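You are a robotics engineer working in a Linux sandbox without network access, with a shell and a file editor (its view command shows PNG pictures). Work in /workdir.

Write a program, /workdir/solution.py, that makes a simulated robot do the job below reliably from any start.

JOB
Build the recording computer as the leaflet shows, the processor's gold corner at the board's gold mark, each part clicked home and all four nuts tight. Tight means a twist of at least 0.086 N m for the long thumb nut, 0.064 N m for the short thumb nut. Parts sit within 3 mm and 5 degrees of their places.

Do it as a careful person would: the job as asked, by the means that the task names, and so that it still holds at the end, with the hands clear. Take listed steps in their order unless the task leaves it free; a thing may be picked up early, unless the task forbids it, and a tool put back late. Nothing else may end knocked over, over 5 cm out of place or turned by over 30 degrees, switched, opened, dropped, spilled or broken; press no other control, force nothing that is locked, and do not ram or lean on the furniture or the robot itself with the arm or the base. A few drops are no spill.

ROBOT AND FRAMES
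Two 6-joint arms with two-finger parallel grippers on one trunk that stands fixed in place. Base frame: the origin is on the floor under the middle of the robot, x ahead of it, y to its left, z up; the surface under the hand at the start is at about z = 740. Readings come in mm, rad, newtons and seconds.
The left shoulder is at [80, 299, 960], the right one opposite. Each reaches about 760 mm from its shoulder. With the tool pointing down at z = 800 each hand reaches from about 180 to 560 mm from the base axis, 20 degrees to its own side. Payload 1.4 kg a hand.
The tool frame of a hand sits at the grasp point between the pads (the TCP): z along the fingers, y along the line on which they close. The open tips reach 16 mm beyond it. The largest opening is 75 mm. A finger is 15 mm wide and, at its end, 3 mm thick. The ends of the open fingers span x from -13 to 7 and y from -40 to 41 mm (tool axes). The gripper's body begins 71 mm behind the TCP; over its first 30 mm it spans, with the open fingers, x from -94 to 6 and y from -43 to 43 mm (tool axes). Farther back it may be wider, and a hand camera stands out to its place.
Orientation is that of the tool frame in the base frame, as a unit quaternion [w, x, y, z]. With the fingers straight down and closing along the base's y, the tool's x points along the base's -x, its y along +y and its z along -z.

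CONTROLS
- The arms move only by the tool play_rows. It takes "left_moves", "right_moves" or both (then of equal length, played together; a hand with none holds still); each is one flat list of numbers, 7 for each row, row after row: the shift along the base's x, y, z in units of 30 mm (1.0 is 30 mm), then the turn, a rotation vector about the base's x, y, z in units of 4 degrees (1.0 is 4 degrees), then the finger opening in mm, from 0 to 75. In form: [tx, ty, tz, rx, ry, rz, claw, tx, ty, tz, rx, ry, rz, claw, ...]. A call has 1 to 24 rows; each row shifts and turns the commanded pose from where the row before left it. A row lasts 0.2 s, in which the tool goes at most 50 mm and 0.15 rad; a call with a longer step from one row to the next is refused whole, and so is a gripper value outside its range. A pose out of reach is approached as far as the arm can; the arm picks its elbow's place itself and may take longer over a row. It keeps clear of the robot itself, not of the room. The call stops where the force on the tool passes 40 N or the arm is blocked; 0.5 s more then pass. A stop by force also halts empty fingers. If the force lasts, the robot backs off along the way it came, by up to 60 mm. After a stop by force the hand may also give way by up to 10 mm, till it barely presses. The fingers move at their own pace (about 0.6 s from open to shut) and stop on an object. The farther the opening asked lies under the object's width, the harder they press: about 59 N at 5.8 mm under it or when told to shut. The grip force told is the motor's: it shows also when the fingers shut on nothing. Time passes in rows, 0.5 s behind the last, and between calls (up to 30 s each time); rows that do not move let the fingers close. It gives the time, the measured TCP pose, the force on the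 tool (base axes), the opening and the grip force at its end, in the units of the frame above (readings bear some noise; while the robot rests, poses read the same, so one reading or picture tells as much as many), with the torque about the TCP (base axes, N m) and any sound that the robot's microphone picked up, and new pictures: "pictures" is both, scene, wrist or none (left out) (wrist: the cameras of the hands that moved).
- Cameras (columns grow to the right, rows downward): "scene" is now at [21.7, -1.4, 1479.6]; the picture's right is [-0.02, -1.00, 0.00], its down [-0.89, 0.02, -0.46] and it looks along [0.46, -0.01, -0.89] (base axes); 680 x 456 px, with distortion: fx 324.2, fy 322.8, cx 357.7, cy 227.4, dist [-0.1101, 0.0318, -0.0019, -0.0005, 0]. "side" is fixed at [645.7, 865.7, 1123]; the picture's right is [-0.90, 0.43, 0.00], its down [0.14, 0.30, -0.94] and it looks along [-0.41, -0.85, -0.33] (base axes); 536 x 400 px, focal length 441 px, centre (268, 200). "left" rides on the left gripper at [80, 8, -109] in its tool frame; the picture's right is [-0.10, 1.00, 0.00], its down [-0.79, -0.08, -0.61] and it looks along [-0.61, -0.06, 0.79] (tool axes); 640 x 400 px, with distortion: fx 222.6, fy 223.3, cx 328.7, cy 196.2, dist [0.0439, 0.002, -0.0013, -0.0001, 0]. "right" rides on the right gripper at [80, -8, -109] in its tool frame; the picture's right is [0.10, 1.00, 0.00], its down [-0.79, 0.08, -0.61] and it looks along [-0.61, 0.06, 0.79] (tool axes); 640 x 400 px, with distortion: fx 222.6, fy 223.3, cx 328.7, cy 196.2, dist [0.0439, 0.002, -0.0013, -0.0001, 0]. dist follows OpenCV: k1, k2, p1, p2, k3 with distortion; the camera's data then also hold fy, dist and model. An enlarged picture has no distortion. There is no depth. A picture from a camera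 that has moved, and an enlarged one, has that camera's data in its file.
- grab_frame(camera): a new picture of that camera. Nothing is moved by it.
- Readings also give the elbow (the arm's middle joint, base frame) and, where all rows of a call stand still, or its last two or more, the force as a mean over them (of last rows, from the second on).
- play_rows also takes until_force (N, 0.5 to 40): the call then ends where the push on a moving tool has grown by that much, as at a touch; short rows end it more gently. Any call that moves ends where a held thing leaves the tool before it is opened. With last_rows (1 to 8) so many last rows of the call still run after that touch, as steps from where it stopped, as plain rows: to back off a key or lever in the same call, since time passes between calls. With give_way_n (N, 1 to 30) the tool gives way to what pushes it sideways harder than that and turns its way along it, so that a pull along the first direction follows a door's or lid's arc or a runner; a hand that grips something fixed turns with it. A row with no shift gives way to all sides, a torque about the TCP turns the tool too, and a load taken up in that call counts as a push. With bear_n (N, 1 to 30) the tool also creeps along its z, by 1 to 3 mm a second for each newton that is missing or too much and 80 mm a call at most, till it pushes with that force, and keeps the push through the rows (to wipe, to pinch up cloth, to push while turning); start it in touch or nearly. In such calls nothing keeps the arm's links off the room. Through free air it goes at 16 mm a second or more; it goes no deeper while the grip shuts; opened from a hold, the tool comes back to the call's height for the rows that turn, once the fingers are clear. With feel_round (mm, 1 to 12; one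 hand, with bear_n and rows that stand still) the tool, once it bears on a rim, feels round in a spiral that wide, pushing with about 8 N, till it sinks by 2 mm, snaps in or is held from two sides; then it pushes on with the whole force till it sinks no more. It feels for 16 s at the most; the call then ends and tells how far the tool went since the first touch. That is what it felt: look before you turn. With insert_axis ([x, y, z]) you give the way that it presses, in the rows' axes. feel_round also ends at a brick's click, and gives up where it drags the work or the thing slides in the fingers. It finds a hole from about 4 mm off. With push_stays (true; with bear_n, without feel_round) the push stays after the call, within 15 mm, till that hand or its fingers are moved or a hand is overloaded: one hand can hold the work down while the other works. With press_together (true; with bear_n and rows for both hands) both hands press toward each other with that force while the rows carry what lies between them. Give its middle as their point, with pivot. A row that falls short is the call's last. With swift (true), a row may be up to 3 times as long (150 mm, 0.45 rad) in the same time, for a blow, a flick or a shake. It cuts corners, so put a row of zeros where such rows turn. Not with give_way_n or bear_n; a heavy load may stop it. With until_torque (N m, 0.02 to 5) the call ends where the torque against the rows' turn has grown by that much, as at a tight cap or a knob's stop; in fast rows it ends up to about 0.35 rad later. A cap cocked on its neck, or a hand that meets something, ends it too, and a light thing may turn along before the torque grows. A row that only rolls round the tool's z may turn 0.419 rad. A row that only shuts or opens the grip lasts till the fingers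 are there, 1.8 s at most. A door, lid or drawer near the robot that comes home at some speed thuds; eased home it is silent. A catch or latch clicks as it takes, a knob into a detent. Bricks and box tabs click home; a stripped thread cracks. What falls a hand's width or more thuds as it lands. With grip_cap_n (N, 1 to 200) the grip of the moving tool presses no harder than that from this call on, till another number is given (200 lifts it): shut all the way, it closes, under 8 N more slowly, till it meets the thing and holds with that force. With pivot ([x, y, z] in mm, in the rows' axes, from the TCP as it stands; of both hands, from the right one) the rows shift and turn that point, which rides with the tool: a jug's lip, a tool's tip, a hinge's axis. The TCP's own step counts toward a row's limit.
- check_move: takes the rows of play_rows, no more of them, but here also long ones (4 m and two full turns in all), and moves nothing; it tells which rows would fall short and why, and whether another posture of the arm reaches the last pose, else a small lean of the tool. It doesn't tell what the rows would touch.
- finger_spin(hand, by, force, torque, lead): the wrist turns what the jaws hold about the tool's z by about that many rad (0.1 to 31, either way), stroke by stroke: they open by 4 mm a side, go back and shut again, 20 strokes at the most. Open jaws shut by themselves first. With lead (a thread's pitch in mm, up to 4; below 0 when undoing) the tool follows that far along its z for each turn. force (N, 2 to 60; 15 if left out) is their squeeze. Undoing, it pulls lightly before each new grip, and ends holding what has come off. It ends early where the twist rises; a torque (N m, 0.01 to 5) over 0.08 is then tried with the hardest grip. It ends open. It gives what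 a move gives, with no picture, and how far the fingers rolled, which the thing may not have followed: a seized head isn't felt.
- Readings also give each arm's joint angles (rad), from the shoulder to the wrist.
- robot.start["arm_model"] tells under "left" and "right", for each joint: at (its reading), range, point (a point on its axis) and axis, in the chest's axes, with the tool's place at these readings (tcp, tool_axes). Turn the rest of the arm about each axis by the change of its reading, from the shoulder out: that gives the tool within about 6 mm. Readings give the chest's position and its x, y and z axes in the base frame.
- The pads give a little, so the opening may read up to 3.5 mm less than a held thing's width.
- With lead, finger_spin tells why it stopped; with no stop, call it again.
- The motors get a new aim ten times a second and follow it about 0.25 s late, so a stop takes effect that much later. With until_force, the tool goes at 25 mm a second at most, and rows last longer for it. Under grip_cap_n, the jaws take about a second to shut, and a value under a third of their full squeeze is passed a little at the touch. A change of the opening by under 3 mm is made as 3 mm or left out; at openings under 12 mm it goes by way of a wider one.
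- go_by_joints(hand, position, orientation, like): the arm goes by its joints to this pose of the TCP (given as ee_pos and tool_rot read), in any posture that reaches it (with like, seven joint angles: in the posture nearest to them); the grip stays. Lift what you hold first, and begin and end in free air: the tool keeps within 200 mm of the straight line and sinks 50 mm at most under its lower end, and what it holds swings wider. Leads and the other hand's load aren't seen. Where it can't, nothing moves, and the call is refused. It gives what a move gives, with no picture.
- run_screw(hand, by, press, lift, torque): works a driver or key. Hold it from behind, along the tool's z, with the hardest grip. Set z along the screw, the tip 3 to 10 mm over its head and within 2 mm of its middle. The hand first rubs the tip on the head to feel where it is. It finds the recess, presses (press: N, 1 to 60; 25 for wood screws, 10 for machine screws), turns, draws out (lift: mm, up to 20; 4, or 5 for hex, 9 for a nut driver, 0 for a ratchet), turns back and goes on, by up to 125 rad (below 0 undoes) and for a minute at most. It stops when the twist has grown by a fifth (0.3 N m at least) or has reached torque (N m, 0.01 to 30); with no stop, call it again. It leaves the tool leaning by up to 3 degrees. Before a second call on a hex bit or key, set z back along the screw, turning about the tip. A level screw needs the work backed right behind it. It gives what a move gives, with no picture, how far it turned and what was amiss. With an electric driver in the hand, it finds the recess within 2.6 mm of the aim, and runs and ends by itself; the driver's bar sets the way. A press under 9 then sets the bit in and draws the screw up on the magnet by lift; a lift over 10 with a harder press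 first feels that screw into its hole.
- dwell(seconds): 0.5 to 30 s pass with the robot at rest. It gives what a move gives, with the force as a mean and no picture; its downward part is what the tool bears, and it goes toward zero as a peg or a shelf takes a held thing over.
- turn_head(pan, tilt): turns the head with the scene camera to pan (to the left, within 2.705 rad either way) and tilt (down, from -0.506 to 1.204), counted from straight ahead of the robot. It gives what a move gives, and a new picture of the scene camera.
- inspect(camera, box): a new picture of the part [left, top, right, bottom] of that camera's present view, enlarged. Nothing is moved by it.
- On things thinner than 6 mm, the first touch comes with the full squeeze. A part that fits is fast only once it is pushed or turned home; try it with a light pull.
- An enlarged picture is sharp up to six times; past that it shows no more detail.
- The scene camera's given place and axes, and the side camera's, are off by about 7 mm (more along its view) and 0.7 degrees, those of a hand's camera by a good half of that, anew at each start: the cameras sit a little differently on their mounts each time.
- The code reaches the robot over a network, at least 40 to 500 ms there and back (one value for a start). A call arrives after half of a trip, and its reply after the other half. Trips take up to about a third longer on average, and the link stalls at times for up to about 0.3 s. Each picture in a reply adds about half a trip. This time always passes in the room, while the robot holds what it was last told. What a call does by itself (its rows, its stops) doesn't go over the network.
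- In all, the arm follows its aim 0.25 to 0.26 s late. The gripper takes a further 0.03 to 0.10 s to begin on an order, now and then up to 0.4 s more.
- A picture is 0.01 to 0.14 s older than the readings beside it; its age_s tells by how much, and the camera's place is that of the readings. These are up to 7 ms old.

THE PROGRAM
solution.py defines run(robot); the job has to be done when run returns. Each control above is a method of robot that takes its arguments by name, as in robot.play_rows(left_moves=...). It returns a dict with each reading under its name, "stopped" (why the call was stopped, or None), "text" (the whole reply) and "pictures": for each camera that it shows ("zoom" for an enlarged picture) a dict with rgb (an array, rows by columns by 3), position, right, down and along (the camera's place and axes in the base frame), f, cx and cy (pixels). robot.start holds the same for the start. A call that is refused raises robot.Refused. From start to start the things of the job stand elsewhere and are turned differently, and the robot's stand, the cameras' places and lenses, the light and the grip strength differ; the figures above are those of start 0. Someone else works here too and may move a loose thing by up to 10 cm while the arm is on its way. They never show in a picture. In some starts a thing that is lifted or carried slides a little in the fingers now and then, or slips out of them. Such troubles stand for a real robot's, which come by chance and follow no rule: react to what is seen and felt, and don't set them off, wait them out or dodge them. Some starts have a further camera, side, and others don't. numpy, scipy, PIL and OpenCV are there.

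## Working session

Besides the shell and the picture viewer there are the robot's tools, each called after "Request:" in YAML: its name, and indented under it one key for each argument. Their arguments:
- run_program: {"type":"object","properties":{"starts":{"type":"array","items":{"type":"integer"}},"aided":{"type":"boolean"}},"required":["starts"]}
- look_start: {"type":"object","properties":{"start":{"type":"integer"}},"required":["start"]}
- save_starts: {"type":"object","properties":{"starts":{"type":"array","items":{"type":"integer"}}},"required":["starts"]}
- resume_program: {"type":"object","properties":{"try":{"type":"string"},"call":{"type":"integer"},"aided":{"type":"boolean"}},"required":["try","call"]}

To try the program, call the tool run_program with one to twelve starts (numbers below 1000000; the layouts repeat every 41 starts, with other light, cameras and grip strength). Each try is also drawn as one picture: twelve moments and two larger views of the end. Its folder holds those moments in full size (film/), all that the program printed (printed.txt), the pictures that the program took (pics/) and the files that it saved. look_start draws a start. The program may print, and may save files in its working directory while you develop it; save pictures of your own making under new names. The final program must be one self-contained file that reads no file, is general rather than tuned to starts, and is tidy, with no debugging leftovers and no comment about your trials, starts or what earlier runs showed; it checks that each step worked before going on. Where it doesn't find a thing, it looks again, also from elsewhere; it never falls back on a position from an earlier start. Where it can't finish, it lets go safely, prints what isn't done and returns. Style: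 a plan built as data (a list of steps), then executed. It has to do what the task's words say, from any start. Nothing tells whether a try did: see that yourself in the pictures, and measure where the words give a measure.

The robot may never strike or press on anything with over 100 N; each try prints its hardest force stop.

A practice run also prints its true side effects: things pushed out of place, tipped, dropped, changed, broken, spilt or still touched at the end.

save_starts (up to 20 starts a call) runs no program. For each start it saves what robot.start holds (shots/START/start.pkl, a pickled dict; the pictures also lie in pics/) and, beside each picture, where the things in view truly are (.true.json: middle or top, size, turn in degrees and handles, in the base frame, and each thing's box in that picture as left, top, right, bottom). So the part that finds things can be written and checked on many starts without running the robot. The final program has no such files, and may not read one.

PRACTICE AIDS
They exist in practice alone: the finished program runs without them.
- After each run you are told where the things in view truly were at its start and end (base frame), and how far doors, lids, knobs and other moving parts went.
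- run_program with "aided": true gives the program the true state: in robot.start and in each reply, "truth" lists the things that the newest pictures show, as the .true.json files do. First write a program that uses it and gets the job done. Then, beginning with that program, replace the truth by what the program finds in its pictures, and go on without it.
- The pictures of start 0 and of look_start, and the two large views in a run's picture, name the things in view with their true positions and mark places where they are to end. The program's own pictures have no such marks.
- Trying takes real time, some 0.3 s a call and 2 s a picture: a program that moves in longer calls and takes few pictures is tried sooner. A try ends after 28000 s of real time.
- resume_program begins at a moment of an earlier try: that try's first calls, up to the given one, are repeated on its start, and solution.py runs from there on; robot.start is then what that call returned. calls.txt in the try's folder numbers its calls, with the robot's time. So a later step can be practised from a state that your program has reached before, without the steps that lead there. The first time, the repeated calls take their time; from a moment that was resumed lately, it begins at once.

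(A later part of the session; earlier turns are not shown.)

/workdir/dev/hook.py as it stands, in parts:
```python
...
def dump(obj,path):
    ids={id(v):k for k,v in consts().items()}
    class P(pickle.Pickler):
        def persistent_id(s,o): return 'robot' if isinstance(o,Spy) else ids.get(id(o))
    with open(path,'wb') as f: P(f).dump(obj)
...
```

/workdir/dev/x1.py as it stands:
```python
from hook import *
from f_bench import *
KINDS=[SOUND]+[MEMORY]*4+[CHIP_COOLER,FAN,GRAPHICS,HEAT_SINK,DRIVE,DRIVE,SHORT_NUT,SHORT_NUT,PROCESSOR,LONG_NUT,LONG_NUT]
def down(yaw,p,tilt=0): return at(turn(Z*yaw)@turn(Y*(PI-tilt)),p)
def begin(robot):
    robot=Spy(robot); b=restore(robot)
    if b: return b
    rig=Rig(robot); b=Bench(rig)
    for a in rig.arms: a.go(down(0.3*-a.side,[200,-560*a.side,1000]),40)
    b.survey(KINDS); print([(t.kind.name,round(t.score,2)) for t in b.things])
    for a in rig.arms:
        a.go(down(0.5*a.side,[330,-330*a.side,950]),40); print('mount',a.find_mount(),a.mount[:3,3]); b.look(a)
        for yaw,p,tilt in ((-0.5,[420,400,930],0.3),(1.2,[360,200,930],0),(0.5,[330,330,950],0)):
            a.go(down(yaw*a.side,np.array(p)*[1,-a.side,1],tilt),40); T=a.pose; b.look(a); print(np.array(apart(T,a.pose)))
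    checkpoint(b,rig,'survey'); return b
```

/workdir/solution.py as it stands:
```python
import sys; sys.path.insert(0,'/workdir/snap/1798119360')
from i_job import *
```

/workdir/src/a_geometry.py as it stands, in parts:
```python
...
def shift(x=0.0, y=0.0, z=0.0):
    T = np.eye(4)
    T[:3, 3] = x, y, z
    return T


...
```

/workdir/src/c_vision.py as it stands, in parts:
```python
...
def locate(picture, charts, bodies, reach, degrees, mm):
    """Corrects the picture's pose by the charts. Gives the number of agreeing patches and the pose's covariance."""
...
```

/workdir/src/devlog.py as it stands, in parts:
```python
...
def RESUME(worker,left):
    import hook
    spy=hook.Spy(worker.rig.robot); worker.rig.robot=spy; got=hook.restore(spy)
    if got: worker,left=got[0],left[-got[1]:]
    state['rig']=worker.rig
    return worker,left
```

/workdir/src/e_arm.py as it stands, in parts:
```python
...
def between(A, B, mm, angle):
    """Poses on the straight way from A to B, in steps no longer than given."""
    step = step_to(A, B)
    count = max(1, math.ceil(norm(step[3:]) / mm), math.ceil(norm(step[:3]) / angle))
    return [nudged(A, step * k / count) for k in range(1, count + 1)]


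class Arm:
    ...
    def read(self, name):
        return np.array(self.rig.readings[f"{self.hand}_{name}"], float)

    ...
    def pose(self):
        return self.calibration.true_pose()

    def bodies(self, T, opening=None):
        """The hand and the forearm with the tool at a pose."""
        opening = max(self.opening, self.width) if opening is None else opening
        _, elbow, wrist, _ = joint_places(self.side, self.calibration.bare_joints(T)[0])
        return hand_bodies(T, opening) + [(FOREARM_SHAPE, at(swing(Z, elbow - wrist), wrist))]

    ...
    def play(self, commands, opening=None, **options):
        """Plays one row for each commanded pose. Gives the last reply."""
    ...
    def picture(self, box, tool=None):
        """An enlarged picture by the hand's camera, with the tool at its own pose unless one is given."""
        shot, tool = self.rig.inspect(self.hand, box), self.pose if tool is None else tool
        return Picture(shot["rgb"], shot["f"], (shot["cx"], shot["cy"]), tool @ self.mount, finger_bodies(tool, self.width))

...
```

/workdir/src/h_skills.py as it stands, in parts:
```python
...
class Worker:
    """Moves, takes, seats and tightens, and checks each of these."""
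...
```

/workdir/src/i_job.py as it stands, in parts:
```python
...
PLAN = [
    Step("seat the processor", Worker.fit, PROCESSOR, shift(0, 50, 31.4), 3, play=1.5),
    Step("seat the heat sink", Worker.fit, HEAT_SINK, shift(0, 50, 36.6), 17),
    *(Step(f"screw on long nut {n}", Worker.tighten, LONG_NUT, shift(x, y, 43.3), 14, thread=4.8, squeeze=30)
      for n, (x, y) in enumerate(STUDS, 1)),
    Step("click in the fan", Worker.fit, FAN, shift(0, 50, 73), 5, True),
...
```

```bash
cd /workdir && cat dev/hook.py; cat runs/027_start0/log.txt | cut -c1-200 | head -330
```

```text
"""dev helpers: checkpoints, logging"""
import sys; sys.path.append('/workdir/src')
import sys,os,time,pickle,copyreg,hashlib; sys.path.insert(0,'/workdir/dev')
import numpy as np, cv2
cv2.setNumThreads(1)
np.set_printoptions(precision=2,suppress=True,linewidth=170)
import b_models as M
class Spy:
    def __init__(s,robot,n=0): s.r=robot; s.n=n; s.start=robot.start; s.Refused=robot.Refused; s.truth=robot.start.get('truth'); s.t=robot.start.get('time')
    def __getattr__(s,k):
        if k.startswith('__'): raise AttributeError(k)
        def f(**a):
            s.n+=1; r=getattr(s.r,k)(**a)
            if r.get('truth'):
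                s.truth=r['truth']
                with open('truth.txt','a') as f: f.write('%d %s\n'%(s.n,'; '.join('%s %s y%s t%s'%(t['name'],t.get('centre'),t.get('yaw'),t.get('tilt')) for t in s.truth)))
            x=[l for l in r['text'].split('\n') if not l.startswith(('left_','right_','left joints','right joints','chest','head','time','truth','stops so far','Picture','picture','zoom'))]
            if x and k=='play_rows':
                with open('texts.txt','a') as f: f.write('%d %s\n'%(s.n,' | '.join(x)[:400]))
            s.t=r.get('time',s.t); s.last=r
            return r
        return f
def consts():
    d={}
    for k,v in vars(M).items():
        if isinstance(v,(M.Kind,M.Shape)): d[k]=v
        if isinstance(v,M.Kind):
            for i,r in enumerate(v.rests): d['%s.%d'%(k,i)]=r
            d[k+'.shape']=v.shape
    return d
def dump(obj,path):
    ids={id(v):k for k,v in consts().items()}
    class P(pickle.Pickler):
        def persistent_id(s,o): return 'robot' if isinstance(o,Spy) else ids.get(id(o))
    with open(path,'wb') as f: P(f).dump(obj)
def load(path,robot=None):
    d=consts()
    class U(pickle.Unpickler):
        def persistent_load(s,k): return robot if k=='robot' else d[k]
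    return U(open(path,'rb')).load()
import glob
def key(r): return '_'.join('%.1f'%v for v in np.r_[r['time'],r['left_ee_pos'],r['right_ee_pos']])
os.makedirs('/workdir/ck',exist_ok=True)
def checkpoint(obj,rig,name=''):
    r=rig.call('dwell',seconds=0.5); dump((obj,rig.robot.n),'/workdir/ck/%s.pkl'%key(r))
def restore(robot):
    if not robot.start.get('time'): return None
    v=lambda k:np.array(k.split('_'),float); me=v(key(robot.start))
    d,f=min((np.linalg.norm(v(os.path.basename(f)[:-4])-me)-1e-5*(os.path.getmtime(f)-time.time()),f) for f in glob.glob('/workdir/ck/*.pkl'))
    if d>2: print('restore off by',d)
    obj,robot.n=load(f,robot); return obj
src=open('/workdir/dev/meas.py').read()
from c_vision import *
exec(src[src.index('def draw'):src.index('def shows')])
count=[0]
def shot(picture,bodies,name,**k):
    count[0]+=1; cv2.imwrite('o%03d_%s.jpg'%(count[0],name),draw(picture,bodies,**k)[...,::-1])
survey [] missing [] @26/8 cpu18
 travel left 15 [330. 330. 950.] tilt 0 @26/8 cpu18
  look left 44.0 40 256 True [-3.0 -3.3 -3.8|7.8 -0.3 4.5]
 travel left 10 [420. 400. 930.] tilt 17 @32/38 cpu20
  look left 6.2 19 130 True [0.3 0.1 -0.1|-5.1 6.8 0.3]
 travel left 12 [360. 200. 930.] tilt 0 @34/43 cpu20
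  look left 3.5 11 226 True [0.3 0.3 -0.2|-0.3 2.5 -0.3]
 travel left 8 [330. 330. 950.] tilt 0 @36/47 cpu21
  look left 1.9 6 255 True [0.0 0.1 0.3|-0.6 1.3 0.2]
 travel left 14 [ 200.  560. 1000.] tilt 0 @38/50 cpu22
 travel right 14 [ 330. -330.  950.] tilt 0 @39/54 cpu22
  look right 44.2 40 180 True [-1.2 -1.7 -0.4|5.0 3.3 4.8]
 travel right 9 [ 420. -400.  930.] tilt 17 @45/60 cpu23
  look right 6.0 18 148 True [0.2 0.0 -0.4|1.1 -0.5 -0.6]
 travel right 12 [ 360. -200.  930.] tilt 0 @47/65 cpu24
  look right 3.8 11 150 True [-0.3 0.2 0.1|0.2 -1.2 -0.2]
 travel right 8 [ 330. -330.  950.] tilt 0 @49/69 cpu24
  look right 1.9 6 170 True [0.0 0.1 -0.2|-0.3 -0.6 0.1]
===== seat the processor @52/74 cpu25
route 1.2 ['r15', 'r15'] @52/74 cpu26
 travel right 11 [ 437.1 -379.6  815.3] tilt 15 @52/74 cpu26
  look right 3.2 10 93 True [0.0 -0.0 0.2|-0.2 1.0 -0.2]
  sight processor [((0.86), (0.86))] 26 [-0.1 0.1 0.4|-0.1 0.2 0.1]
  look right 0.9 5 57 True [0.0 -0.0 -0.1|-0.1 0.0 0.1]
  sight processor [((0.86), (0.87))] 26 [0.3 0.0 0.3|-0.2 -0.2 0.1]
 grip right 37.8 40 F [1.4 0.  1.6] [0.2 0.2 -0.1|0.9 0.1 0.6] @60/84 cpu27
  hold 0.82 0.83 [-0.1 -0.0 -0.1|-0.3 -0.1 -0.1] [0.0 -0.7 -0.1|-1.0 -0.0 1.0]
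  frame 0.77 [0.0 -0.0 -0.0|0.2 0.2 0.0]
 travel right 31 [430.8  60.7 824.1] tilt 15 @63/86 cpu29
  look right 4.3 13 217 True [-0.1 -0.2 -0.0|1.4 -1.9 1.2]
  views 0.75 [-0.1 0.0 -0.0|0.2 -0.1 0.3]
  hold 0.81 0.82 [-0.1 0.0 -0.1|-0.3 -0.2 -0.1] [0.1 0.4 -0.2|-0.6 -0.1 0.2]
  miss 10.46 [0.4 -0.3 -0.2|1.5 -3.2 24.3]
  look right 1.4 5 187 True [0.0 -0.1 -0.0|0.4 0.2 0.7]
  views 0.74 [0.0 0.0 -0.0|0.1 -0.1 0.5]
  hold 0.73 0.75 [-0.2 0.0 0.1|-0.3 -0.1 -0.1] [0.1 0.3 0.1|-1.0 0.1 0.8]
  miss 3.35 [0.2 -0.2 -0.1|1.3 0.3 7.5]
  look right 1.1 5 171 True [-0.2 -0.0 0.0|0.0 -0.7 -0.7]
  views 0.73 [0.0 0.0 0.0|0.2 0.1 0.7]
  hold 0.78 0.78 [-0.1 0.0 -0.3|-0.2 -0.3 -0.2] [0.1 0.8 -0.3|0.0 -0.2 -0.8]
  miss 2.32 [-0.5 0.1 0.3|-0.8 -2.0 -0.9]
  look right 0.7 5 175 True [0.1 0.1 0.0|-0.2 0.2 0.1]
  views 0.73 [0.0 -0.0 -0.0|0.3 -0.2 0.7]
  hold 0.75 0.77 [-0.1 0.0 -0.0|-0.3 -0.1 -0.1] [0.1 0.2 -0.0|-0.9 0.1 0.7]
  miss 0.87 [-0.1 0.3 -0.3|-0.3 0.7 -0.2]
  look right 0.8 5 167 True [0.0 0.0 0.1|-0.6 0.3 -0.4]
  views 0.73 [-0.0 0.0 -0.0|0.4 -0.1 0.8]
  hold 0.74 0.77 [-0.1 0.0 0.2|-0.3 -0.1 -0.1] [0.2 -0.1 0.0|-1.4 0.1 1.4]
  miss 0.69 [0.1 0.1 -0.1|-0.6 0.1 -0.3]
 lower 1.5 h 2.2 F [-3.7 -4.4  2.2] [-0.1 0.1 -0.0|0.2 0.5 2.2] @106/134 cpu34
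 lower 1.6 h 2.5 F [2.2 1.5 2.8] [0.2 -0.1 0.0|0.9 0.4 2.5] @108/141 cpu34
 lower 2.8 h 2.1 F [-6.3 -6.   1.1] [0.0 -0.1 -0.1|0.4 -0.1 2.1] @110/148 cpu34
  frame 0.78 [0.0 -0.0 -0.0|0.2 0.2 0.0]
 travel right 1 [430.8  60.8 824.1] tilt 15 @112/149 cpu35
  look right 1.5 5 210 True [0.1 -0.1 -0.1|1.1 -0.2 0.9]
  views 0.74 [-0.0 0.0 -0.0|0.1 0.1 0.5]
  hold 0.81 0.81 [0.0 0.2 -0.2|-0.1 0.0 0.0] [0.0 0.3 -0.2|-0.0 0.0 -0.1]
  miss 8.73 [0.1 -0.2 0.3|1.5 -0.4 21.4]
  look right 1.4 5 176 True [-0.1 0.1 0.1|-0.9 -0.1 -1.0]
  views 0.73 [0.0 0.0 -0.0|0.2 -0.0 0.7]
  hold 0.77 0.78 [0.2 0.3 -0.4|-0.0 -0.1 -0.2] [0.2 0.8 -0.4|0.9 -0.3 -1.5]
  miss 2.46 [-0.3 0.3 0.1|-1.3 -0.6 4.8]
  look right 1.1 5 175 True [0.0 -0.0 0.1|-0.1 0.1 0.3]
  views 0.73 [0.0 0.0 -0.0|0.2 -0.0 0.7]
  hold 0.77 0.77 [0.1 0.2 -0.0|-0.3 0.2 0.3] [0.2 0.1 -0.0|-0.6 0.2 0.7]
  miss 0.49 [0.2 0.0 -0.3|0.2 0.2 0.8]
 lower 1.5 h -0.1 F [0.6 1.8 1.2] [0.1 0.3 -0.2|-0.6 0.3 -0.1] @137/175 cpu38
  press [ 0.   0.  -3.5] [-1.3 -1.2  2. ] [0.2 0.2 -0.2|-0.9 0.2 -1.0]
  press [ 0.  0. -7.] [1.5 1.9 7. ] [0.2 0.2 -0.2|-1.1 0.1 -1.4]
  press [  0.    0.  -10.5] [ 3.2  3.8 10.8] [0.2 0.2 -0.3|-1.2 -0.6 -1.9]
  press [  0.1   0.4 -14. ] [ 2.9  2.3 12.4] [0.0 0.5 -0.2|-1.6 -0.3 -2.9]
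  press [  0.1   0.4 -17.5] [-3.7 -3.2 14.7] [-0.1 0.7 -0.2|-2.0 -0.6 -3.5]
  press [ -0.2   0.3 -21. ] [ 2.2  2.4 20.3] [0.2 0.5 -0.3|-2.6 -1.2 -4.6]
  press [ -0.2   0.3 -24.5] [ 1.4  0.2 22.5] [0.0 0.7 -0.2|-3.1 -1.4 -5.0]
  frame 0.78 [0.0 -0.0 -0.0|0.2 0.2 0.0]
  look right 1.6 5 200 True [-0.0 0.1 -0.0|0.2 -0.5 -0.5]
  views 0.75 [-0.1 0.0 -0.0|0.2 -0.1 0.4]
  measure 0.86 [-0.2 0.4 -0.5|0.6 -0.0 -1.6]
TROUBLE Trouble the processor sits askew @151/186 cpu39
route 0.5 ['l0', 'l0'] @151/186 cpu41
 travel right 39 [ 200. -560. 1000.] tilt 0 @151/186 cpu41
 travel left 32 [434.1  60.7 819.3] tilt 0 @153/199 cpu41
  look left 3.9 12 222 True [0.6 0.2 -0.1|-0.1 1.1 0.2]
  sight processor [((0.85), (0.85))] 29.8323570432824 [1.7 -1.9 0.5|-0.1 -0.1 0.1]
  look left 1.2 5 187 True [0.1 0.1 0.2|0.4 1.9 -0.2]
  sight processor [((0.8), (0.81))] 29.8323570432824 [0.1 -0.0 0.0|0.2 -0.1 -0.0]
 grip left 37.8 40 F [ 3.3 -2.5  1.7] [-0.3 -0.0 0.0|0.6 0.5 0.7] @163/214 cpu43
  hold 0.79 0.78 [0.1 -0.0 -0.0|0.0 -0.0 -0.2] [0.1 0.0 0.0|0.1 -0.0 -0.3]
  frame 0.76 [0.0 -0.0 -0.0|0.2 0.2 0.0]
 travel left 1 [434.   60.6 824.3] tilt 0 @166/216 cpu44
  look left 1.7 5 242 True [0.1 0.0 -0.3|-1.0 -0.7 -0.5]
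  views 0.77 [-0.1 0.0 -0.0|0.1 -0.2 0.3]
  hold 0.77 0.75 [0.1 0.1 -0.0|0.1 -0.0 -0.2] [0.1 0.4 0.0|0.5 -0.1 -0.7]
  miss 8.40 [0.1 -0.1 0.1|-0.7 -0.8 20.7]
  look left 1.3 5 196 True [0.0 -0.0 0.2|0.9 1.2 0.2]
  views 0.76 [-0.1 0.0 -0.0|-0.0 -0.1 0.3]
  hold 0.77 0.77 [0.1 0.1 -0.1|0.1 -0.1 -0.3] [0.1 0.3 0.0|0.3 -0.1 -0.6]
  miss 2.65 [0.1 -0.0 0.1|0.1 0.8 6.3]
  look left 1.1 5 191 True [-0.1 -0.1 -0.1|-0.1 -1.1 0.4]
  views 0.75 [-0.0 0.0 -0.0|0.1 0.1 0.5]
  hold 0.74 0.74 [0.0 0.1 0.0|0.1 -0.1 -0.2] [0.0 0.2 0.0|0.1 -0.1 -0.3]
  miss 1.43 [-0.2 -0.3 -0.4|-0.9 -0.8 0.2]
  look left 1.1 5 173 True [0.1 0.2 0.1|-0.2 1.5 -0.9]
  views 0.75 [-0.1 0.0 -0.0|0.1 -0.1 0.5]
  hold 0.81 0.79 [0.1 0.2 -0.0|-0.0 -0.1 -0.1] [0.1 0.4 0.0|0.1 -0.0 -0.3]
  miss 2.62 [0.2 0.3 0.4|-1.3 1.9 -1.9]
  look left 0.8 5 193 True [-0.0 -0.1 -0.1|-0.3 -0.9 0.3]
  views 0.75 [-0.0 0.0 -0.0|0.2 -0.0 0.4]
  hold 0.77 0.76 [0.0 0.2 -0.0|0.1 -0.0 -0.3] [0.2 3.5 -0.2|2.3 0.0 -3.6]
  miss 1.21 [-0.0 -0.2 -0.1|-0.5 -1.0 0.9]
 lower 1.5 h -0.7 F [ 3.2 -2.5 -0.8] [-0.1 0.0 -0.2|0.4 0.4 -0.7] @214/261 cpu48
  press [ 0.1  0.  -3.5] [-5.   3.   3.8] [-0.1 0.1 -0.2|0.6 0.1 -1.9]
  press [-0.9  0.  -7. ] [-0.2 -0.9  6. ] [-0.0 0.1 -0.2|-0.1 -0.0 -1.8]
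  press [ -0.9   0.  -10.5] [ 0.4 -0.8  9.4] [-0.0 0.2 -0.2|0.4 0.3 -2.3]
  press [ -0.9   0.  -14. ] [-3.9  2.7 12.4] [0.2 0.3 -0.2|0.5 0.6 -3.2]
  press [ -1.3   0.  -17.5] [ 4.2 -2.9 15.5] [0.1 0.0 -0.2|0.2 0.8 -3.6]
  press [ -0.7   0.  -21. ] [ 1.3 -1.5 17.2] [0.2 -0.1 -0.1|0.5 1.1 -4.6]
  press [ -0.7   0.  -24.5] [-1.6  0.5 20. ] [0.4 0.1 0.1|0.3 1.2 -5.1]
  frame 0.76 [0.0 -0.0 -0.0|0.2 0.2 0.0]
  look left 1.6 5 227 True [-0.1 0.0 -0.0|0.4 0.0 -0.1]
  views 0.76 [-0.1 0.0 -0.0|0.0 -0.0 0.3]
  measure 0.81 [-0.5 0.3 -0.3|0.3 0.3 -1.5]
TROUBLE Trouble the processor sits askew @228/272 cpu50
route 0.5 ['l1', 'l0'] @228/272 cpu51
 travel left 10 [433.   60.4 819.4] tilt 1 @228/272 cpu51
  look left 2.4 7 169 True [0.0 0.1 0.1|0.2 2.0 -0.3]
  sight processor [((0.84), (0.85))] 29.923522179875135 [-0.8 0.9 -0.2|-0.3 0.1 1.6]
  look left 0.9 5 163 True [0.0 0.0 -0.1|-0.8 -0.5 -0.0]
  sight processor [((0.81), (0.82))] 29.923522179875135 [-0.0 0.2 -0.2|0.0 -0.0 -0.2]
 grip left 37.8 40 F [ 3.2 -2.3 -0.4] [0.1 0.2 -0.1|-0.4 0.9 -0.4] @242/291 cpu53
  hold 0.78 0.77 [-0.1 0.0 0.2|-0.6 0.1 -0.2] [-0.1 -0.0 0.3|-0.7 0.1 -0.1]
  frame 0.79 [0.0 -0.0 -0.0|0.2 0.2 0.0]
 travel left 1 [432.5  61.5 823.3] tilt 0 @245/293 cpu54
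  look left 1.5 5 186 True [0.1 0.1 0.1|0.4 0.8 -0.5]
  views 0.82 [0.0 0.0 -0.1|-0.1 -0.0 0.0]
  hold 0.81 0.81 [-0.1 -0.3 0.2|-1.2 0.0 0.5] [-0.0 -0.5 0.2|-1.2 0.1 0.5]
  miss 8.73 [-0.6 0.3 0.3|2.2 0.4 20.7]
  look left 1.0 5 162 True [-0.0 -0.0 0.1|0.3 0.4 0.2]
  views 0.75 [0.0 0.0 -0.0|-0.0 -0.1 0.1]
  hold 0.79 0.80 [-0.1 -0.2 0.3|-1.1 0.1 0.5] [-0.1 -0.3 0.3|-1.2 0.1 0.5]
  miss 3.09 [0.1 -0.1 -0.1|0.3 -0.1 7.6]
  look left 0.9 5 164 True [-0.0 -0.0 -0.1|-0.3 -0.7 0.2]
  views 0.75 [0.0 -0.0 -0.0|0.0 0.0 -0.0]
  hold 0.78 0.78 [-0.1 -0.2 0.2|-1.2 0.1 0.5] [-0.1 -0.4 0.2|-1.3 0.1 0.6]
  miss 0.81 [-0.4 -0.1 -0.0|-0.1 -0.8 0.2]
  look left 0.8 5 159 True [0.1 0.0 0.0|0.1 1.0 -0.4]
  views 0.75 [0.0 0.0 -0.0|-0.0 -0.3 0.1]
  hold 0.80 0.79 [-0.1 -0.1 0.2|-1.0 0.1 0.3] [-0.1 -0.1 0.3|-1.1 0.1 0.4]
  miss 2.02 [0.4 0.2 -0.4|-0.3 1.8 -0.4]
  look left 0.7 5 158 True [-0.0 -0.0 -0.1|-0.3 -0.7 0.0]
  views 0.75 [0.0 -0.0 -0.0|0.0 0.1 -0.0]
  hold 0.78 0.78 [-0.1 -0.2 0.1|-1.1 0.1 0.5] [-0.1 -0.3 0.1|-1.2 0.1 0.6]
  miss 2.14 [-0.2 -0.0 -0.0|-0.8 -2.0 -0.4]
 lower 1.5 h 2.5 F [ 3.1 -2.8  3. ] [-0.3 -0.2 0.0|0.9 -0.1 2.5] @293/339 cpu59
 lower 1.6 h 2.2 F [ 2.7 -1.9  2.5] [-0.1 -0.4 0.4|1.4 -0.0 2.2] @295/346 cpu59
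 lower 2.8 h 2.4 F [-1.1  1.8 -0.2] [-0.2 -0.4 0.2|1.2 -0.6 2.4] @297/352 cpu59
  frame 0.80 [0.0 -0.0 -0.0|0.2 0.2 0.0]
 travel left 1 [432.6  61.9 824. ] tilt 0 @299/354 cpu60
  look left 1.4 5 185 True [-0.0 -0.2 0.1|1.4 0.4 1.2]
  views 0.82 [-0.0 -0.0 -0.1|-0.2 -0.0 -0.0]
  hold 0.80 0.80 [-0.0 -0.1 0.3|-0.0 -0.0 0.0] [-0.0 -0.1 0.3|-0.0 0.0 0.0]
  miss 8.97 [0.0 -0.1 -0.1|1.8 0.5 21.9]
  look left 1.2 5 168 True [0.1 0.2 -0.0|-1.5 -0.3 -0.9]
  views 0.76 [0.0 -0.0 -0.1|0.1 0.0 0.1]
  hold 0.79 0.78 [-0.1 -0.1 0.1|-0.1 0.0 0.2] [-0.1 -0.1 0.1|-0.1 -0.0 0.2]
  miss 3.19 [-0.0 0.2 0.1|-1.8 -0.9 6.0]
  look left 0.8 5 164 True [0.1 0.1 0.1|-0.0 1.0 -0.9]
  views 0.76 [0.0 0.0 -0.0|-0.1 -0.3 0.1]
  hold 0.79 0.79 [-0.1 -0.0 0.2|-0.0 0.0 0.1] [-0.0 -0.0 0.2|-0.0 0.0 0.1]
  miss 1.35 [0.1 0.1 -0.0|0.3 1.3 -0.8]
  look left 0.8 5 166 True [-0.1 -0.1 -0.1|0.0 -0.7 0.6]
  views 0.75 [0.0 0.0 -0.0|0.1 -0.0 -0.0]
  hold 0.79 0.79 [-0.1 -0.0 0.1|-0.0 0.0 0.1] [-0.1 -0.0 0.1|-0.1 0.0 0.1]
  miss 1.56 [-0.2 -0.1 -0.2|-0.9 -1.0 1.2]
  look left 1.0 5 165 True [0.0 0.0 0.1|0.6 1.2 -0.3]
  views 0.77 [0.0 -0.0 -0.1|-0.2 -0.2 -0.0]
  hold 0.80 0.79 [-0.0 0.0 0.3|-0.1 0.0 0.2] [-0.0 0.0 0.3|-0.1 0.0 0.2]
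  miss 1.85 [-0.0 0.0 0.1|1.3 1.1 -1.3]
 lower 1.5 h 2.2 F [-2.5  1.7  4.4] [-0.0 -0.1 0.0|-0.9 -0.5 2.2] @348/400 cpu65
 lower 1.6 h 2.5 F [ 0.1 -0.6  4.4] [0.1 0.1 0.1|-0.6 -0.9 2.5] @350/407 cpu65
 lower 2.8 h 2.4 F [ 3.8 -2.9  5.4] [-0.1 0.1 0.1|-0.4 -0.6 2.4] @352/413 cpu65
  frame 0.80 [0.0 -0.0 -0.0|0.2 0.2 0.0]
 travel left 1 [432.6  62.1 824.2] tilt 0 @354/415 cpu65
  look left 1.3 5 187 True [0.0 0.1 0.0|-0.2 -0.3 -0.1]
  views 0.80 [-0.0 -0.0 -0.1|-0.1 0.1 -0.0]
  hold 0.80 0.80 [0.1 -0.2 0.1|0.1 0.0 -0.1] [0.1 -0.3 0.1|0.0 0.0 -0.1]
  miss 8.24 [-0.3 0.3 0.0|-2.1 0.2 19.8]
  look left 1.0 5 167 True [0.0 0.0 -0.0|0.1 0.3 -0.0]
  views 0.76 [-0.0 -0.0 -0.1|-0.0 -0.1 0.1]
  hold 0.80 0.79 [0.1 -0.2 0.1|0.1 0.0 -0.1] [0.0 -0.3 0.0|0.1 0.0 -0.1]
  miss 3.02 [0.2 0.1 0.0|-1.0 1.7 5.7]
  look left 0.6 5 167 True [0.0 0.0 0.0|-0.1 0.6 -0.2]
  views 0.77 [0.0 0.0 -0.0|0.1 -0.3 0.0]
  hold 0.79 0.78 [0.0 -0.1 0.2|0.1 -0.0 -0.1] [0.1 -0.3 0.1|-0.1 -0.0 0.1]
  miss 0.87 [0.3 -0.0 0.1|0.0 0.8 0.2]
  look left 0.9 5 169 True [-0.0 -0.1 -0.1|-0.3 -0.9 0.4]
  views 0.75 [-0.0 0.0 -0.0|0.0 0.0 0.0]
  hold 0.79 0.79 [0.0 -0.2 -0.0|0.0 0.0 -0.0] [0.0 -0.3 -0.0|0.0 0.0 0.0]
  miss 1.53 [-0.2 -0.0 -0.0|0.2 -1.5 -0.0]
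  look left 0.8 5 166 True [0.1 0.1 0.2|0.3 1.1 -0.4]
  views 0.75 [-0.0 0.0 -0.1|-0.2 -0.2 0.0]
  hold 0.80 0.79 [0.0 -0.1 0.1|0.0 0.0 -0.1] [0.0 -0.2 0.1|0.1 0.0 -0.1]
  miss 1.50 [0.3 0.3 0.0|0.1 1.5 -0.6]
 lower 1.5 h -0.2 F [ 5.3 -3.7  0.2] [-0.2 0.2 0.3|0.6 0.3 -0.2] @398/456 cpu70
  press [ 1.1 -0.4 -3.5] [-0.4 -1.2  2.6] [-0.2 0.5 0.4|1.3 0.6 -0.9]
  press [ 1.1 -0.4 -7. ] [ 3.1 -2.7  8. ] [-0.5 0.3 0.2|0.5 0.5 -1.8]
  press [  1.2  -0.4 -10.5] [-3.3  3.1  7.8] [-0.5 0.3 0.3|0.3 -0.3 -2.3]
  press [  1.1  -0.3 -14. ] [-1.7  2.8 12.1] [-0.9 0.4 0.2|-0.7 -0.7 -2.9]
  press [  1.1  -0.3 -17.5] [-1.4  2.3 13.7] [-0.9 0.8 0.2|-0.9 -1.1 -3.3]
  press [  1.1  -0.3 -21. ] [ 1.1 -0.6 17.3] [-1.0 0.6 0.2|-1.1 -1.0 -3.8]
  press [  1.1  -0.3 -24.5] [-1.4  1.5 21.3] [-1.1 0.8 0.2|-1.3 -1.2 -4.5]
  frame 0.79 [0.0 -0.0 -0.0|0.2 0.2 0.0]
  look left 1.5 5 174 True [-0.1 -0.1 -0.1|0.3 -0.6 0.5]
  views 0.79 [-0.0 -0.0 -0.1|-0.0 0.0 0.0]
  measure 0.86 [-1.8 0.4 0.3|0.1 -0.2 -0.9]
===== seat the heat sink @413/470 cpu72
route 0.2 ['r15', 'r15'] @413/470 cpu74
 travel left 33 [ 200.  560. 1000.] tilt 0 @413/470 cpu74
 travel right 28 [ 447.  -239.3  807.9] tilt 15 @415/481 cpu74
  look right 2.4 7 90 True [-0.0 -0.0 -0.1|0.1 -0.2 0.2]
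  sight heat sink [((0.69), (0.69))] 0.0 [0.0 -0.3 0.1|0.4 -0.0 -0.3]
  look right 0.9 5 75 True [-0.0 0.0 -0.1|0.1 -0.5 -0.1]
  sight heat sink [((0.67), (0.67))] 0.0 [0.0 0.0 0.0|0.0 0.1 0.1]
 grip right 55.9 56 F [ 0.4 -0.9 -0.5] [-0.2 -0.1 -0.1|0.0 0.1 -0.6] @426/496 cpu75
  hold 0.67 0.67 [-0.1 -0.0 0.0|0.1 0.0 0.0] [-0.1 0.0 0.0|0.1 -0.0 0.0]
  frame 0.77 [0.0 -0.0 -0.0|0.2 0.2 0.0]
 travel right 30 [432.6  58.2 860.8] tilt 15 @429/498 cpu76
  look right 2.6 8 278 True [-0.2 0.0 -0.1|0.4 -1.7 0.0]
  views 0.83 [0.0 0.0 -0.1|-0.0 0.0 0.0]
  hold 0.73 0.74 [-0.1 -0.0 -0.0|0.1 0.0 -0.1] [-0.1 -0.2 -0.0|0.1 0.0 -0.3]
  miss 9.92 [0.4 0.3 0.1|0.8 -2.1 23.5]
  look right 1.2 5 265 True [0.0 -0.0 -0.0|0.8 -0.6 -0.2]
  views 0.83 [0.0 0.1 -0.1|-0.2 0.1 -0.1]
  hold 0.75 0.74 [-0.3 -0.0 -0.1|0.1 0.2 -0.0] [-0.2 -0.0 -0.1|0.1 0.1 -0.0]
  miss 3.03 [0.2 -0.1 -0.0|0.9 -0.4 7.0]
  look right 1.0 5 256 True [-0.1 0.1 -0.0|-0.4 -0.3 -1.2]
  views 0.80 [0.0 0.1 -0.1|-0.2 0.1 -0.0]
  hold 0.75 0.75 [-0.2 -0.0 -0.0|0.1 0.1 0.1] [-0.2 0.0 -0.0|0.1 0.1 0.1]
  miss 2.05 [-0.3 0.1 0.1|-1.6 -1.1 -1.1]
  look right 0.9 5 269 True [0.1 -0.1 0.2|-0.6 1.2 1.1]
  views 0.82 [0.0 0.0 -0.1|-0.0 -0.0 -0.3]
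  hold 0.74 0.74 [-0.2 -0.0 -0.1|0.1 0.1 -0.0] [-0.2 -0.0 -0.0|0.1 0.1 -0.0]
  miss 1.45 [0.1 -0.0 0.2|-0.4 1.2 1.3]
  look right 1.2 5 262 True [-0.0 0.0 -0.1|0.7 -1.0 -0.6]
  views 0.80 [0.0 0.1 -0.1|-0.2 0.2 -0.0]
  hold 0.73 0.73 [-0.3 -0.0 -0.1|0.1 0.2 0.0] [-0.3 -0.1 -0.1|0.0 0.2 0.0]
  miss 2.27 [-0.1 0.1 -0.2|-0.3 -2.1 -1.5]
 lower 0.0 h 2.5 F [-0.2 -1.  -1.6] [0.2 0.1 0.1|-0.6 0.7 2.5] @473/543 cpu82
 lower 1.6 h 0.7 F [ 7.4  5.3 -1.5] [0.2 -0.1 0.1|-0.9 -0.3 0.7] @475/550 cpu82
  press [ 2.2  1.1 -3.5] [-4.1 -3.8 -1.8] [0.0 -0.6 0.1|1.3 0.7 0.3]
  press [ 1.7  0.8 -7. ] [3.2 2.9 4.2] [0.2 -0.6 0.2|1.0 0.1 -0.4]
  press [  1.8   0.8 -10.5] [-5.3 -5.4  5.7] [0.0 -0.4 0.1|1.0 -0.3 -1.4]
  press [  0.6  -0.5 -14. ] [-2.  -1.9  8.7] [-0.2 -0.2 0.1|0.5 -1.1 -2.3]
  press [  0.6  -0.5 -17.5] [-2.3 -0.9 12.6] [-0.2 -0.1 0.0|0.3 -1.4 -3.3]
  press [  0.6  -0.5 -21. ] [-1.6 -1.  15.3] [-0.3 -0.1 0.0|-0.3 -2.0 -4.1]
  press [  0.6  -0.5 -24.5] [ 2.   1.6 20.8] [-0.2 -0.1 0.0|-0.3 -2.3 -4.7]
  press [  0.6  -0.5 -28. ] [ 2.   2.2 20.8] [-0.5 -0.1 -0.0|-1.5 -3.8 -5.9]
  frame 0.77 [0.0 -0.0 -0.0|0.2 0.2 0.0]
  look right 1.9 6 268 True [-0.0 -0.1 0.0|0.3 -0.2 -0.1]
  views 0.82 [0.0 0.0 -0.1|-0.1 0.2 -0.0]
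  measure 0.74 [0.0 0.2 -0.0|0.1 -0.1 0.6]
===== screw on long nut 1 @491/565 cpu83
route 0.2 ['l15', 'l15'] @491/565 cpu85
 travel right 35 [ 200. -560. 1000.] tilt 0 @491/565 cpu85
 travel left 41 [ 225.8 -197.9  820.8] tilt 15 @493/575 cpu86
  look left 3.0 9 96 True [0.1 0.3 -0.4|-4.4 1.2 -1.6]
  sight long nut [((0.48), (0.57)), ((0.74), (0.76))] 10 [0.1 -0.1 4.6|-2.1 -0.7 10.2]
  look left 1.2 5 102 True [0.1 -0.0 0.3|2.2 1.3 -0.2]
  sight long nut [((0.37), (0.4)), ((0.72), (0.8))] 10 [-0.1 -0.1 -0.4|-0.6 2.6 -0.7]
 grip left 17.6 20 F [ 2.1 -3.8  1.5] [-0.1 -0.1 -0.1|0.2 0.1 -0.1] @504/593 cpu87
  hold 0.78 0.80 [0.4 0.0 -0.1|-0.1 -0.3 -0.1] [0.5 0.4 -0.1|0.2 -0.4 -0.3]
  frame 0.61 [0.0 -0.0 -0.0|0.3 0.2 0.0]
 travel left 24 [432.  115.2 877.9] tilt 15 @507/595 cpu89
  look left 2.1 6 220 True [0.0 -0.0 0.3|0.8 1.7 -0.3]
  views 0.78 [0.1 -0.0 -0.0|0.1 -0.1 0.2]
  hold 0.76 0.86 [0.2 0.0 -0.0|-0.1 -0.1 -0.1] [0.2 0.7 -0.1|0.6 -0.1 -0.6] SLIP
  miss 8.93 [0.3 -0.0 0.3|-2.4 1.7 21.1]
  look left 0.9 5 207 True [-0.0 -0.0 -0.1|-0.0 -0.2 0.2]
  views 0.77 [0.1 -0.0 0.0|0.2 -0.1 0.1]
  hold 0.88 0.88 [0.3 -0.2 -0.1|-0.1 -0.3 -0.0] [0.3 -0.3 -0.1|-0.2 -0.3 -0.1]
  miss 2.97 [-0.2 0.3 -0.2|-0.1 -0.2 7.4]
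  look left 0.8 5 207 True [0.0 0.0 -0.0|-0.3 -0.5 -0.1]
  views 0.77 [0.1 -0.0 -0.1|0.2 0.0 0.2]
  hold 0.86 0.86 [0.3 -0.3 -0.1|-0.2 -0.2 -0.0] [0.3 -0.5 -0.1|-0.2 -0.2 -0.1]
  miss 0.86 [-0.2 -0.1 -0.0|-0.3 -0.8 0.2]
  look left 0.8 5 197 True [-0.0 0.1 -0.0|-0.2 -0.1 -0.2]
  views 0.76 [0.1 -0.0 -0.1|0.2 -0.1 0.1]
  hold 0.87 0.87 [0.2 -0.2 -0.1|-0.1 -0.2 -0.1] [0.2 -0.4 -0.1|-0.1 -0.2 -0.2]
  miss 1.65 [-0.0 -0.1 -0.1|-0.0 1.6 0.1]
  look left 0.7 5 204 True [-0.0 -0.0 -0.0|-0.0 -0.2 0.3]
  views 0.77 [0.1 -0.0 -0.0|0.2 0.0 0.1]
  hold 0.87 0.87 [0.2 -0.3 -0.1|-0.2 -0.2 -0.0] [0.2 -0.4 -0.1|-0.2 -0.2 -0.1]
  miss 1.14 [-0.1 0.0 -0.0|0.4 -1.0 0.5]
 lower 0.0 h 0.5 F [ 0.9 -0.4  1. ] [0.0 -0.5 0.0|-1.1 -0.8 0.5] @549/637 cpu94
  frame 0.77 [0.0 -0.0 0.0|0.1 0.2 0.0]
  look left 1.3 5 206 True [0.0 -0.0 -0.1|0.0 -0.3 -0.3]
  views 0.77 [0.1 0.0 -0.1|-0.0 -0.1 0.1]
  measure 0.80 [0.0 -0.0 0.0|0.1 0.1 0.1]
  frame 0.77 [0.0 -0.0 0.0|0.1 0.2 0.0]
strokes left 195 4.7999999999999545 @556/639 cpu96
 travel left 6 [431.5 112.3 864.3] tilt 0 @556/639 cpu96
  look left 1.9 6 194 True [-0.1 0.0 0.1|0.1 0.3 -0.5]
 travel left 12 [432.5 112.  864.3] tilt 0 @558/646 cpu97
  look left 2.0 6 262 True [0.1 0.0 0.0|0.1 0.2 0.1]
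 travel left 9 [432.6 113.1 864.3] tilt 0 @560/650 cpu98
  look left 2.1 6 273 True [-0.0 -0.0 0.0|0.7 -0.1 0.1]
  look left 0.4 5 274 True [0.0 0.0 -0.0|0.0 -0.0 0.0]
  views 0.78 [-0.0 -0.0 0.0|0.1 -0.0 0.4]
  stroke 0.09 F [ 4.  -3.   1.1] 17.8 [0.1 -0.1 0.9|-1.0 -1.4 -0.6]
  stroke 0.07 F [ 1.7 -2.4 -0.2] 18.7 [0.0 0.3 0.8|0.0 -0.5 -1.6]
  stroke 0.06 F [ 0.2 -1.5  2.6] 19.1 [0.2 0.0 0.6|0.8 -0.3 -1.1]
  stroke 0.08 F [ 5.7 -3.1 -1. ] 18.1 [0.2 -0.3 1.1|0.7 -0.2 -1.0]
  stroke 0.08 F [ 1.3 -1.5 -0.6] 18.7 [0.4 -0.5 1.0|0.8 0.4 -1.1]
  stroke 0.07 F [-2.3  0.4  0.2] 19.1 [0.2 -0.2 0.7|0.8 -0.5 -3.0]
  stroke 0.03 F [ 3.4 -1.6 -0.8] 18.1 [0.1 -0.6 0.5|0.7 -1.2 -1.7]
  stroke 0.02 F [ 4.5 -3.5  0.6] 18.7 [-0.1 -0.8 0.5|0.3 -0.9 -2.2]
  stroke 0.07 F [ 5.6 -3.6 -0.5] 18.9 [0.2 -0.6 0.8|1.6 0.1 -1.6]
  stroke 0.05 F [ 5.8 -2.2 -0.9] 17.8 [0.0 -0.9 0.5|1.8 -0.2 -1.8]
  stroke 0.04 F [ 6.6 -2.6 -1.3] 18.7 [0.1 -0.5 0.6|1.0 -1.0 -1.7]
  stroke 0.04 F [ 1.7 -1.6  0.7] 18.9 [0.2 -0.3 0.7|0.8 -0.8 -1.7]
  stroke 0.26 F [ 2.1 -2.2  0.8] 18.1 [0.1 -0.7 2.2|1.6 0.2 -1.1]
TROUBLE Trouble the left arm did not get there: stopped in row 19 (left hand): the held thing left the tool; the commanded pose is now the measured one @650/868 cpu100
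  frame 0.77 [0.0 -0.0 -0.0|0.2 0.3 0.0]
strokes left 195 4.7999999999999545 @652/869 cpu101
 travel left 11 [431.5 112.3 864.3] tilt 0 @652/869 cpu101
  look left 1.9 6 180 True [0.1 0.2 0.1|-0.2 0.8 -1.1]
 travel left 12 [432.5 112.  864.3] tilt 0 @654/874 cpu102
  look left 2.0 6 258 True [-0.0 -0.1 0.1|0.1 0.1 0.7]
 travel left 9 [432.6 113.1 864.3] tilt 0 @656/878 cpu103
  look left 2.0 6 269 True [-0.1 -0.1 -0.1|0.3 -0.1 0.2]
```

```bash
cd /workdir && grep -n "def relieve" -A22 dev/x2.py; grep -n "feel_round" -B6 -A12 dev/x2.py | head -70; grep -h "feel" runs/01[2-9]*/printed.txt runs/01[2-9]*/log.txt 2>/dev/null | cut -c1-400 | head
```

```text
69:def relieve(a):
70-    f=a.read('force')[2]
71-    if f>5: say(a,a.play([shift(z=min(40,4+1.3*f))@a.command],until_force=2),'relieve')
72-    a.command=a.reading; a.trail*=0
73-def around(T,P,phi): return shift(*P)@turn(Z*phi)@shift(*-P)@T
74-def span(b,a,t,T,P):
75-    obs=b.bodies(t)+[(TRUNK,np.eye(4))]; out=[]
76-    for s in (1,-1):
77-        phi=0
78-        while abs(phi)<2.5:
79-            U=around(T,P,phi+s*0.1)
80-            if a.calibration.room(U)<0.05 or clearance(a.bodies(U,32),obs,3)<2: break
81-            phi+=s*0.1
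82-        out.append(phi)
83-    return out
84-def nut(b,t):
85-    b.head_picture([0,0,680,456]); c=[x for x in b.rig.robot.truth if 'nut' in x['name'] and norm(x['centre']-t.middle)<15]
86-    return (c[0]['centre'][2],c[0]['yaw'],c[0]['tilt']) if c else None
87-def stroke(b,a,t,T,P,hi,lo,force,dz=0):
88-    T=shift(z=dz)@T; n=int(np.ceil((hi-lo)/0.12)); phis=np.linspace(hi,lo,n+1)
89-    now=yaw_of(a.pose@inv(T)); m=int(np.ceil(abs(hi-now)/0.12))+1
90-    a.follow([around(T,P,f) for f in np.linspace(now,hi,m+1)[1:]],30); a.grip(0,force)
91-    r=a.follow([around(T,P,f) for f in phis[1:]]); s=[l for l in r['text'].split('\n') if not l.startswith(('left','right','chest','head','time'))]
57-            T=r[k+1].tool@inv(r[k].likeness@r[k].grasp.pose)@inv(a.hold); transit(a,shift(z=30)@T,b); b.look(a); a.go(shift(z=4)@T); a.settle(shift(z=4)@T)
58-            a.go(shift(z=-4)@T,1.5,until_force=5); t.pose=T@a.hold; release(b,a,r[k].grasp.width+8,30)
59-    return a,goal@r[-1].likeness@inv(r[-2].likeness),r[-1].grasp.width
60-def install(b,t,goal,rise,forces=(20,28),feel=3):
61-    a,goal,w=fetch(b,t,goal,rise)
62-    align(b,a,goal,(rise+30,rise+8,rise+2)); a.goal=goal; checkpoint(b,b.rig,'aligned '+t.kind.name)
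63:    r=a.play([a.command]*2,bear_n=12,feel_round=feel,insert_axis=[0,0,-1]); say(a,r,'feel'); watch(b,a,goal)
64-    for n in forces:
65-        r=a.play([a.command]*6,bear_n=n,insert_axis=[0,0,-1]); say(a,r,n); watch(b,a,goal)
66-    release(b,a,w+6,40); true(b,t.kind.name.split()[-1]); t.pose=b.frame.pose@goal; see(b,a,t); print('seat err',st(goal,inv(b.frame.pose)@t.pose)); t.pose=b.frame.pose@goal; t.done=True
67-    checkpoint(b,b.rig,'done '+t.kind.name)
68-
69-def relieve(a):
70-    f=a.read('force')[2]
71-    if f>5: say(a,a.play([shift(z=min(40,4+1.3*f))@a.command],until_force=2),'relieve')
72-    a.command=a.reading; a.trail*=0
73-def around(T,P,phi): return shift(*P)@turn(Z*phi)@shift(*-P)@T
74-def span(b,a,t,T,P):
75-    obs=b.bodies(t)+[(TRUNK,np.eye(4))]; out=[]
--
99-    for n in forces:
100-        r=a.play([a.command]*6,bear_n=n,insert_axis=[0,0,-1]); say(a,r,n,'part z %.1f'%(inv(b.frame.pose)@t.pose)[2,3])
101-    watch(b,a,goal); print('  part',(inv(b.frame.pose)@t.pose)[:3,3])
102-    release(b,a,w+6,up); true(b,t.kind.name.split()[-1]); t.pose=b.frame.pose@goal; see(b,a,t); print('seat err',st(goal,inv(b.frame.pose)@t.pose)); t.pose=b.frame.pose@goal; t.done=True
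103-    checkpoint(b,b.rig,'done '+t.kind.name)
104-def feel(b,a,t,goal,w,up=40,n=26,wide=3):
105:    r=a.play([a.command]*2,bear_n=n,feel_round=wide,insert_axis=[0,0,-1]); say(a,r,'feel','part z %.1f'%(inv(b.frame.pose)@t.pose)[2,3]); print({k:v for k,v in r.items() if 'heard' in k or 'sound' in k})
106-    press2(b,a,t,goal,w,() if 'snap' in r['text'] else (20,28),up)
107-def inst3(b,t,goal,rise,up=40):
108-    a,goal,w=fetch(b,t,goal,rise)
109-    align(b,a,goal,(rise+30,rise+8,rise+3,rise+2)); a.goal=goal; a.w=w; checkpoint(b,b.rig,'aligned '+t.kind.name)
110-    press2(b,a,t,goal,w,(8,12,16,20,24,28),up)
111-def side(b,p,half,name,cam='side'):
112-    lens=b.rig.lenses[cam]; P=b.head if cam=='scene' else lens.pose
113-    s=b.rig.inspect(cam,lens.box(apply(inv(P),[p-half,p+half]),0)); count[0]+=1; cv2.imwrite('o%03d_%s.jpg'%(count[0],name),s['rgb'][...,::-1])
>> feel | ['the right tool went since the first touch: [0.2, 0.7, -0.1]'] z 811.7 F [-2.9 -3.7  8.6] w 55.9 t 250.2
>> feel [427.5  58.1 814.3] | ['the right tool went since the first touch: [-0.1, 0.7, 0.1]'] z 811.8 F [-3.8 -5.4  7.8] w 55.9 t 251.1
>> feel | ['the right tool went since the first touch: [-0.1, 0.0, -0.4]'] z 834.4 F [ 6.3 -1.1  9.4] w 18.7 t 329.4
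```

```bash
cd /workdir && mkdir -p exp && cat > exp/play.py <<'EOF'
import sys; sys.path.insert(0,'/workdir/src')
from i_job import *
import pickle
def run(robot):
    worker, left = Worker(robot, [s.kind for s in PLAN]), list(PLAN)
    worker, left = RESUME(worker, left)
    arm=worker.rig.arms[0]; b=worker.bench
    arm.command=arm.reading
    data=[]
    def look(tag):
        p=arm.picture(WIDE_VIEW); c,cov=locate(p,[b.table_chart,b.board_chart],b.bodies(),6,4,15)
        data.append((tag,arm.command.copy(),arm.reading,p.pose@inv(arm.mount),c,arm.read('force'),np.array(worker.rig.readings['left_joint angles'])))
        pickle.dump(data,open('data.pkl','wb'))
    look('0')
    def mv(v,rows=1):
        arm.play(between(arm.command,shift(*v)@arm.command,max(norm(v)/rows,0.01)+1e-6,1)); look((v,rows))
    for d in (1,1,1,1,-1,-1,-1,-1,1,-1,1,-1,2,-2,2,-2,4,-4,4,-4,.5,.5,.5,.5,-.5,-.5,-.5,-.5): mv((0,d,0))
    for d in (6,-6,6,-6): mv((0,d,0),6)
    for d in (12,-12): mv((0,d,0),1)
    for d in (4,4,-4,-4): mv((0,0,d),2)
    for d in (2,2,-2,-2): mv((d,0,0),1)
EOF
cp exp/play.py solution.py
```

```text
(no output)
```

Request:
resume_program:
  try: "027_start0"
  call: 413
  aided: true

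```text
start 0: the program crashed; ended at 470 s after 0 calls; force stops 0; side effects: none; picture: runs/028_start0/film.png
truly, at the start (base frame, mm): open computer frame middle [380.0, 40.0, 791.0], turned -89.0 degrees; processor middle [437.0, -381.0, 769.0], turned -66.0 degrees; heat sink middle [447.0, -242.0, 760.0], turned 163.0 degrees; long thumb nut middle [221.0, -200.0, 773.0], turned 39.0 degrees; long thumb nut middle [250.0, -271.0, 773.0], turned 56.0 degrees; cooling fan middle [556.0, -251.0, 750.0], turned -92.0 degrees; memory stick middle [521.0, 365.0, 766.0], turned -94.0 degrees; memory stick middle [518.0, 331.0, 766.0], turned -94.0 degrees; memory stick middle [515.0, 299.0, 766.0], turned -94.0 degrees; memory stick middle [513.0, 267.0, 766.0], turned -94.0 degrees; chip cooler middle [613.0, -114.0, 750.0], turned -8.0 degrees; graphics card middle [330.0, 373.0, 780.0], turned -85.0 degrees; sound card middle [270.0, 387.0, 779.0], turned -85.0 degrees; short thumb nut middle [343.0, -302.0, 748.0], turned -158.0 degrees; short thumb nut middle [322.0, -401.0, 748.0], turned -3.0 degrees; drive middle [458.0, -428.0, 795.0], turned -66.0 degrees
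truly, at the end (base frame, mm): open computer frame middle [380.0, 40.0, 791.0], turned -89.0 degrees; processor middle [430.0, 58.0, 774.0], turned -89.0 degrees; heat sink middle [447.0, -242.0, 760.0], turned 163.0 degrees; long thumb nut middle [221.0, -200.0, 773.0], turned 39.0 degrees; long thumb nut middle [250.0, -271.0, 773.0], turned 56.0 degrees; cooling fan middle [556.0, -251.0, 750.0], turned -92.0 degrees; memory stick middle [521.0, 365.0, 766.0], turned -94.0 degrees; memory stick middle [518.0, 331.0, 766.0], turned -94.0 degrees; memory stick middle [515.0, 299.0, 766.0], turned -94.0 degrees; memory stick middle [513.0, 267.0, 766.0], turned -94.0 degrees; chip cooler middle [613.0, -114.0, 750.0], turned -8.0 degrees; graphics card middle [330.0, 373.0, 780.0], turned -85.0 degrees; sound card middle [270.0, 387.0, 779.0], turned -85.0 degrees; short thumb nut middle [343.0, -302.0, 748.0], turned -158.0 degrees; short thumb nut middle [322.0, -401.0, 748.0], turned -3.0 degrees; drive middle [459.0, -431.0, 795.0], turned -66.0 degrees
Traceback (most recent call last):
  File "solution.py", line 5, in run
    worker, left = Worker(robot, [s.kind for s in PLAN]), list(PLAN)
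                   ~~~~~~^^^^^^^^^^^^^^^^^^^^^^^^^^^^^^^
  File "/workdir/src/h_skills.py", line 15, in __init__
    self.rig = Rig(robot)
               ~~~^^^^^^^
  File "/workdir/src/e_arm.py", line 294, in __init__
    self.arms = [Arm(self, hand) for hand in HANDS]
                 ~~~^^^^^^^^^^^^
  File "/workdir/src/e_arm.py", line 151, in __init__
    self.lens = rig.lenses[hand]
                ~~~~~~~~~~^^^^^^
KeyError: 'left'
```

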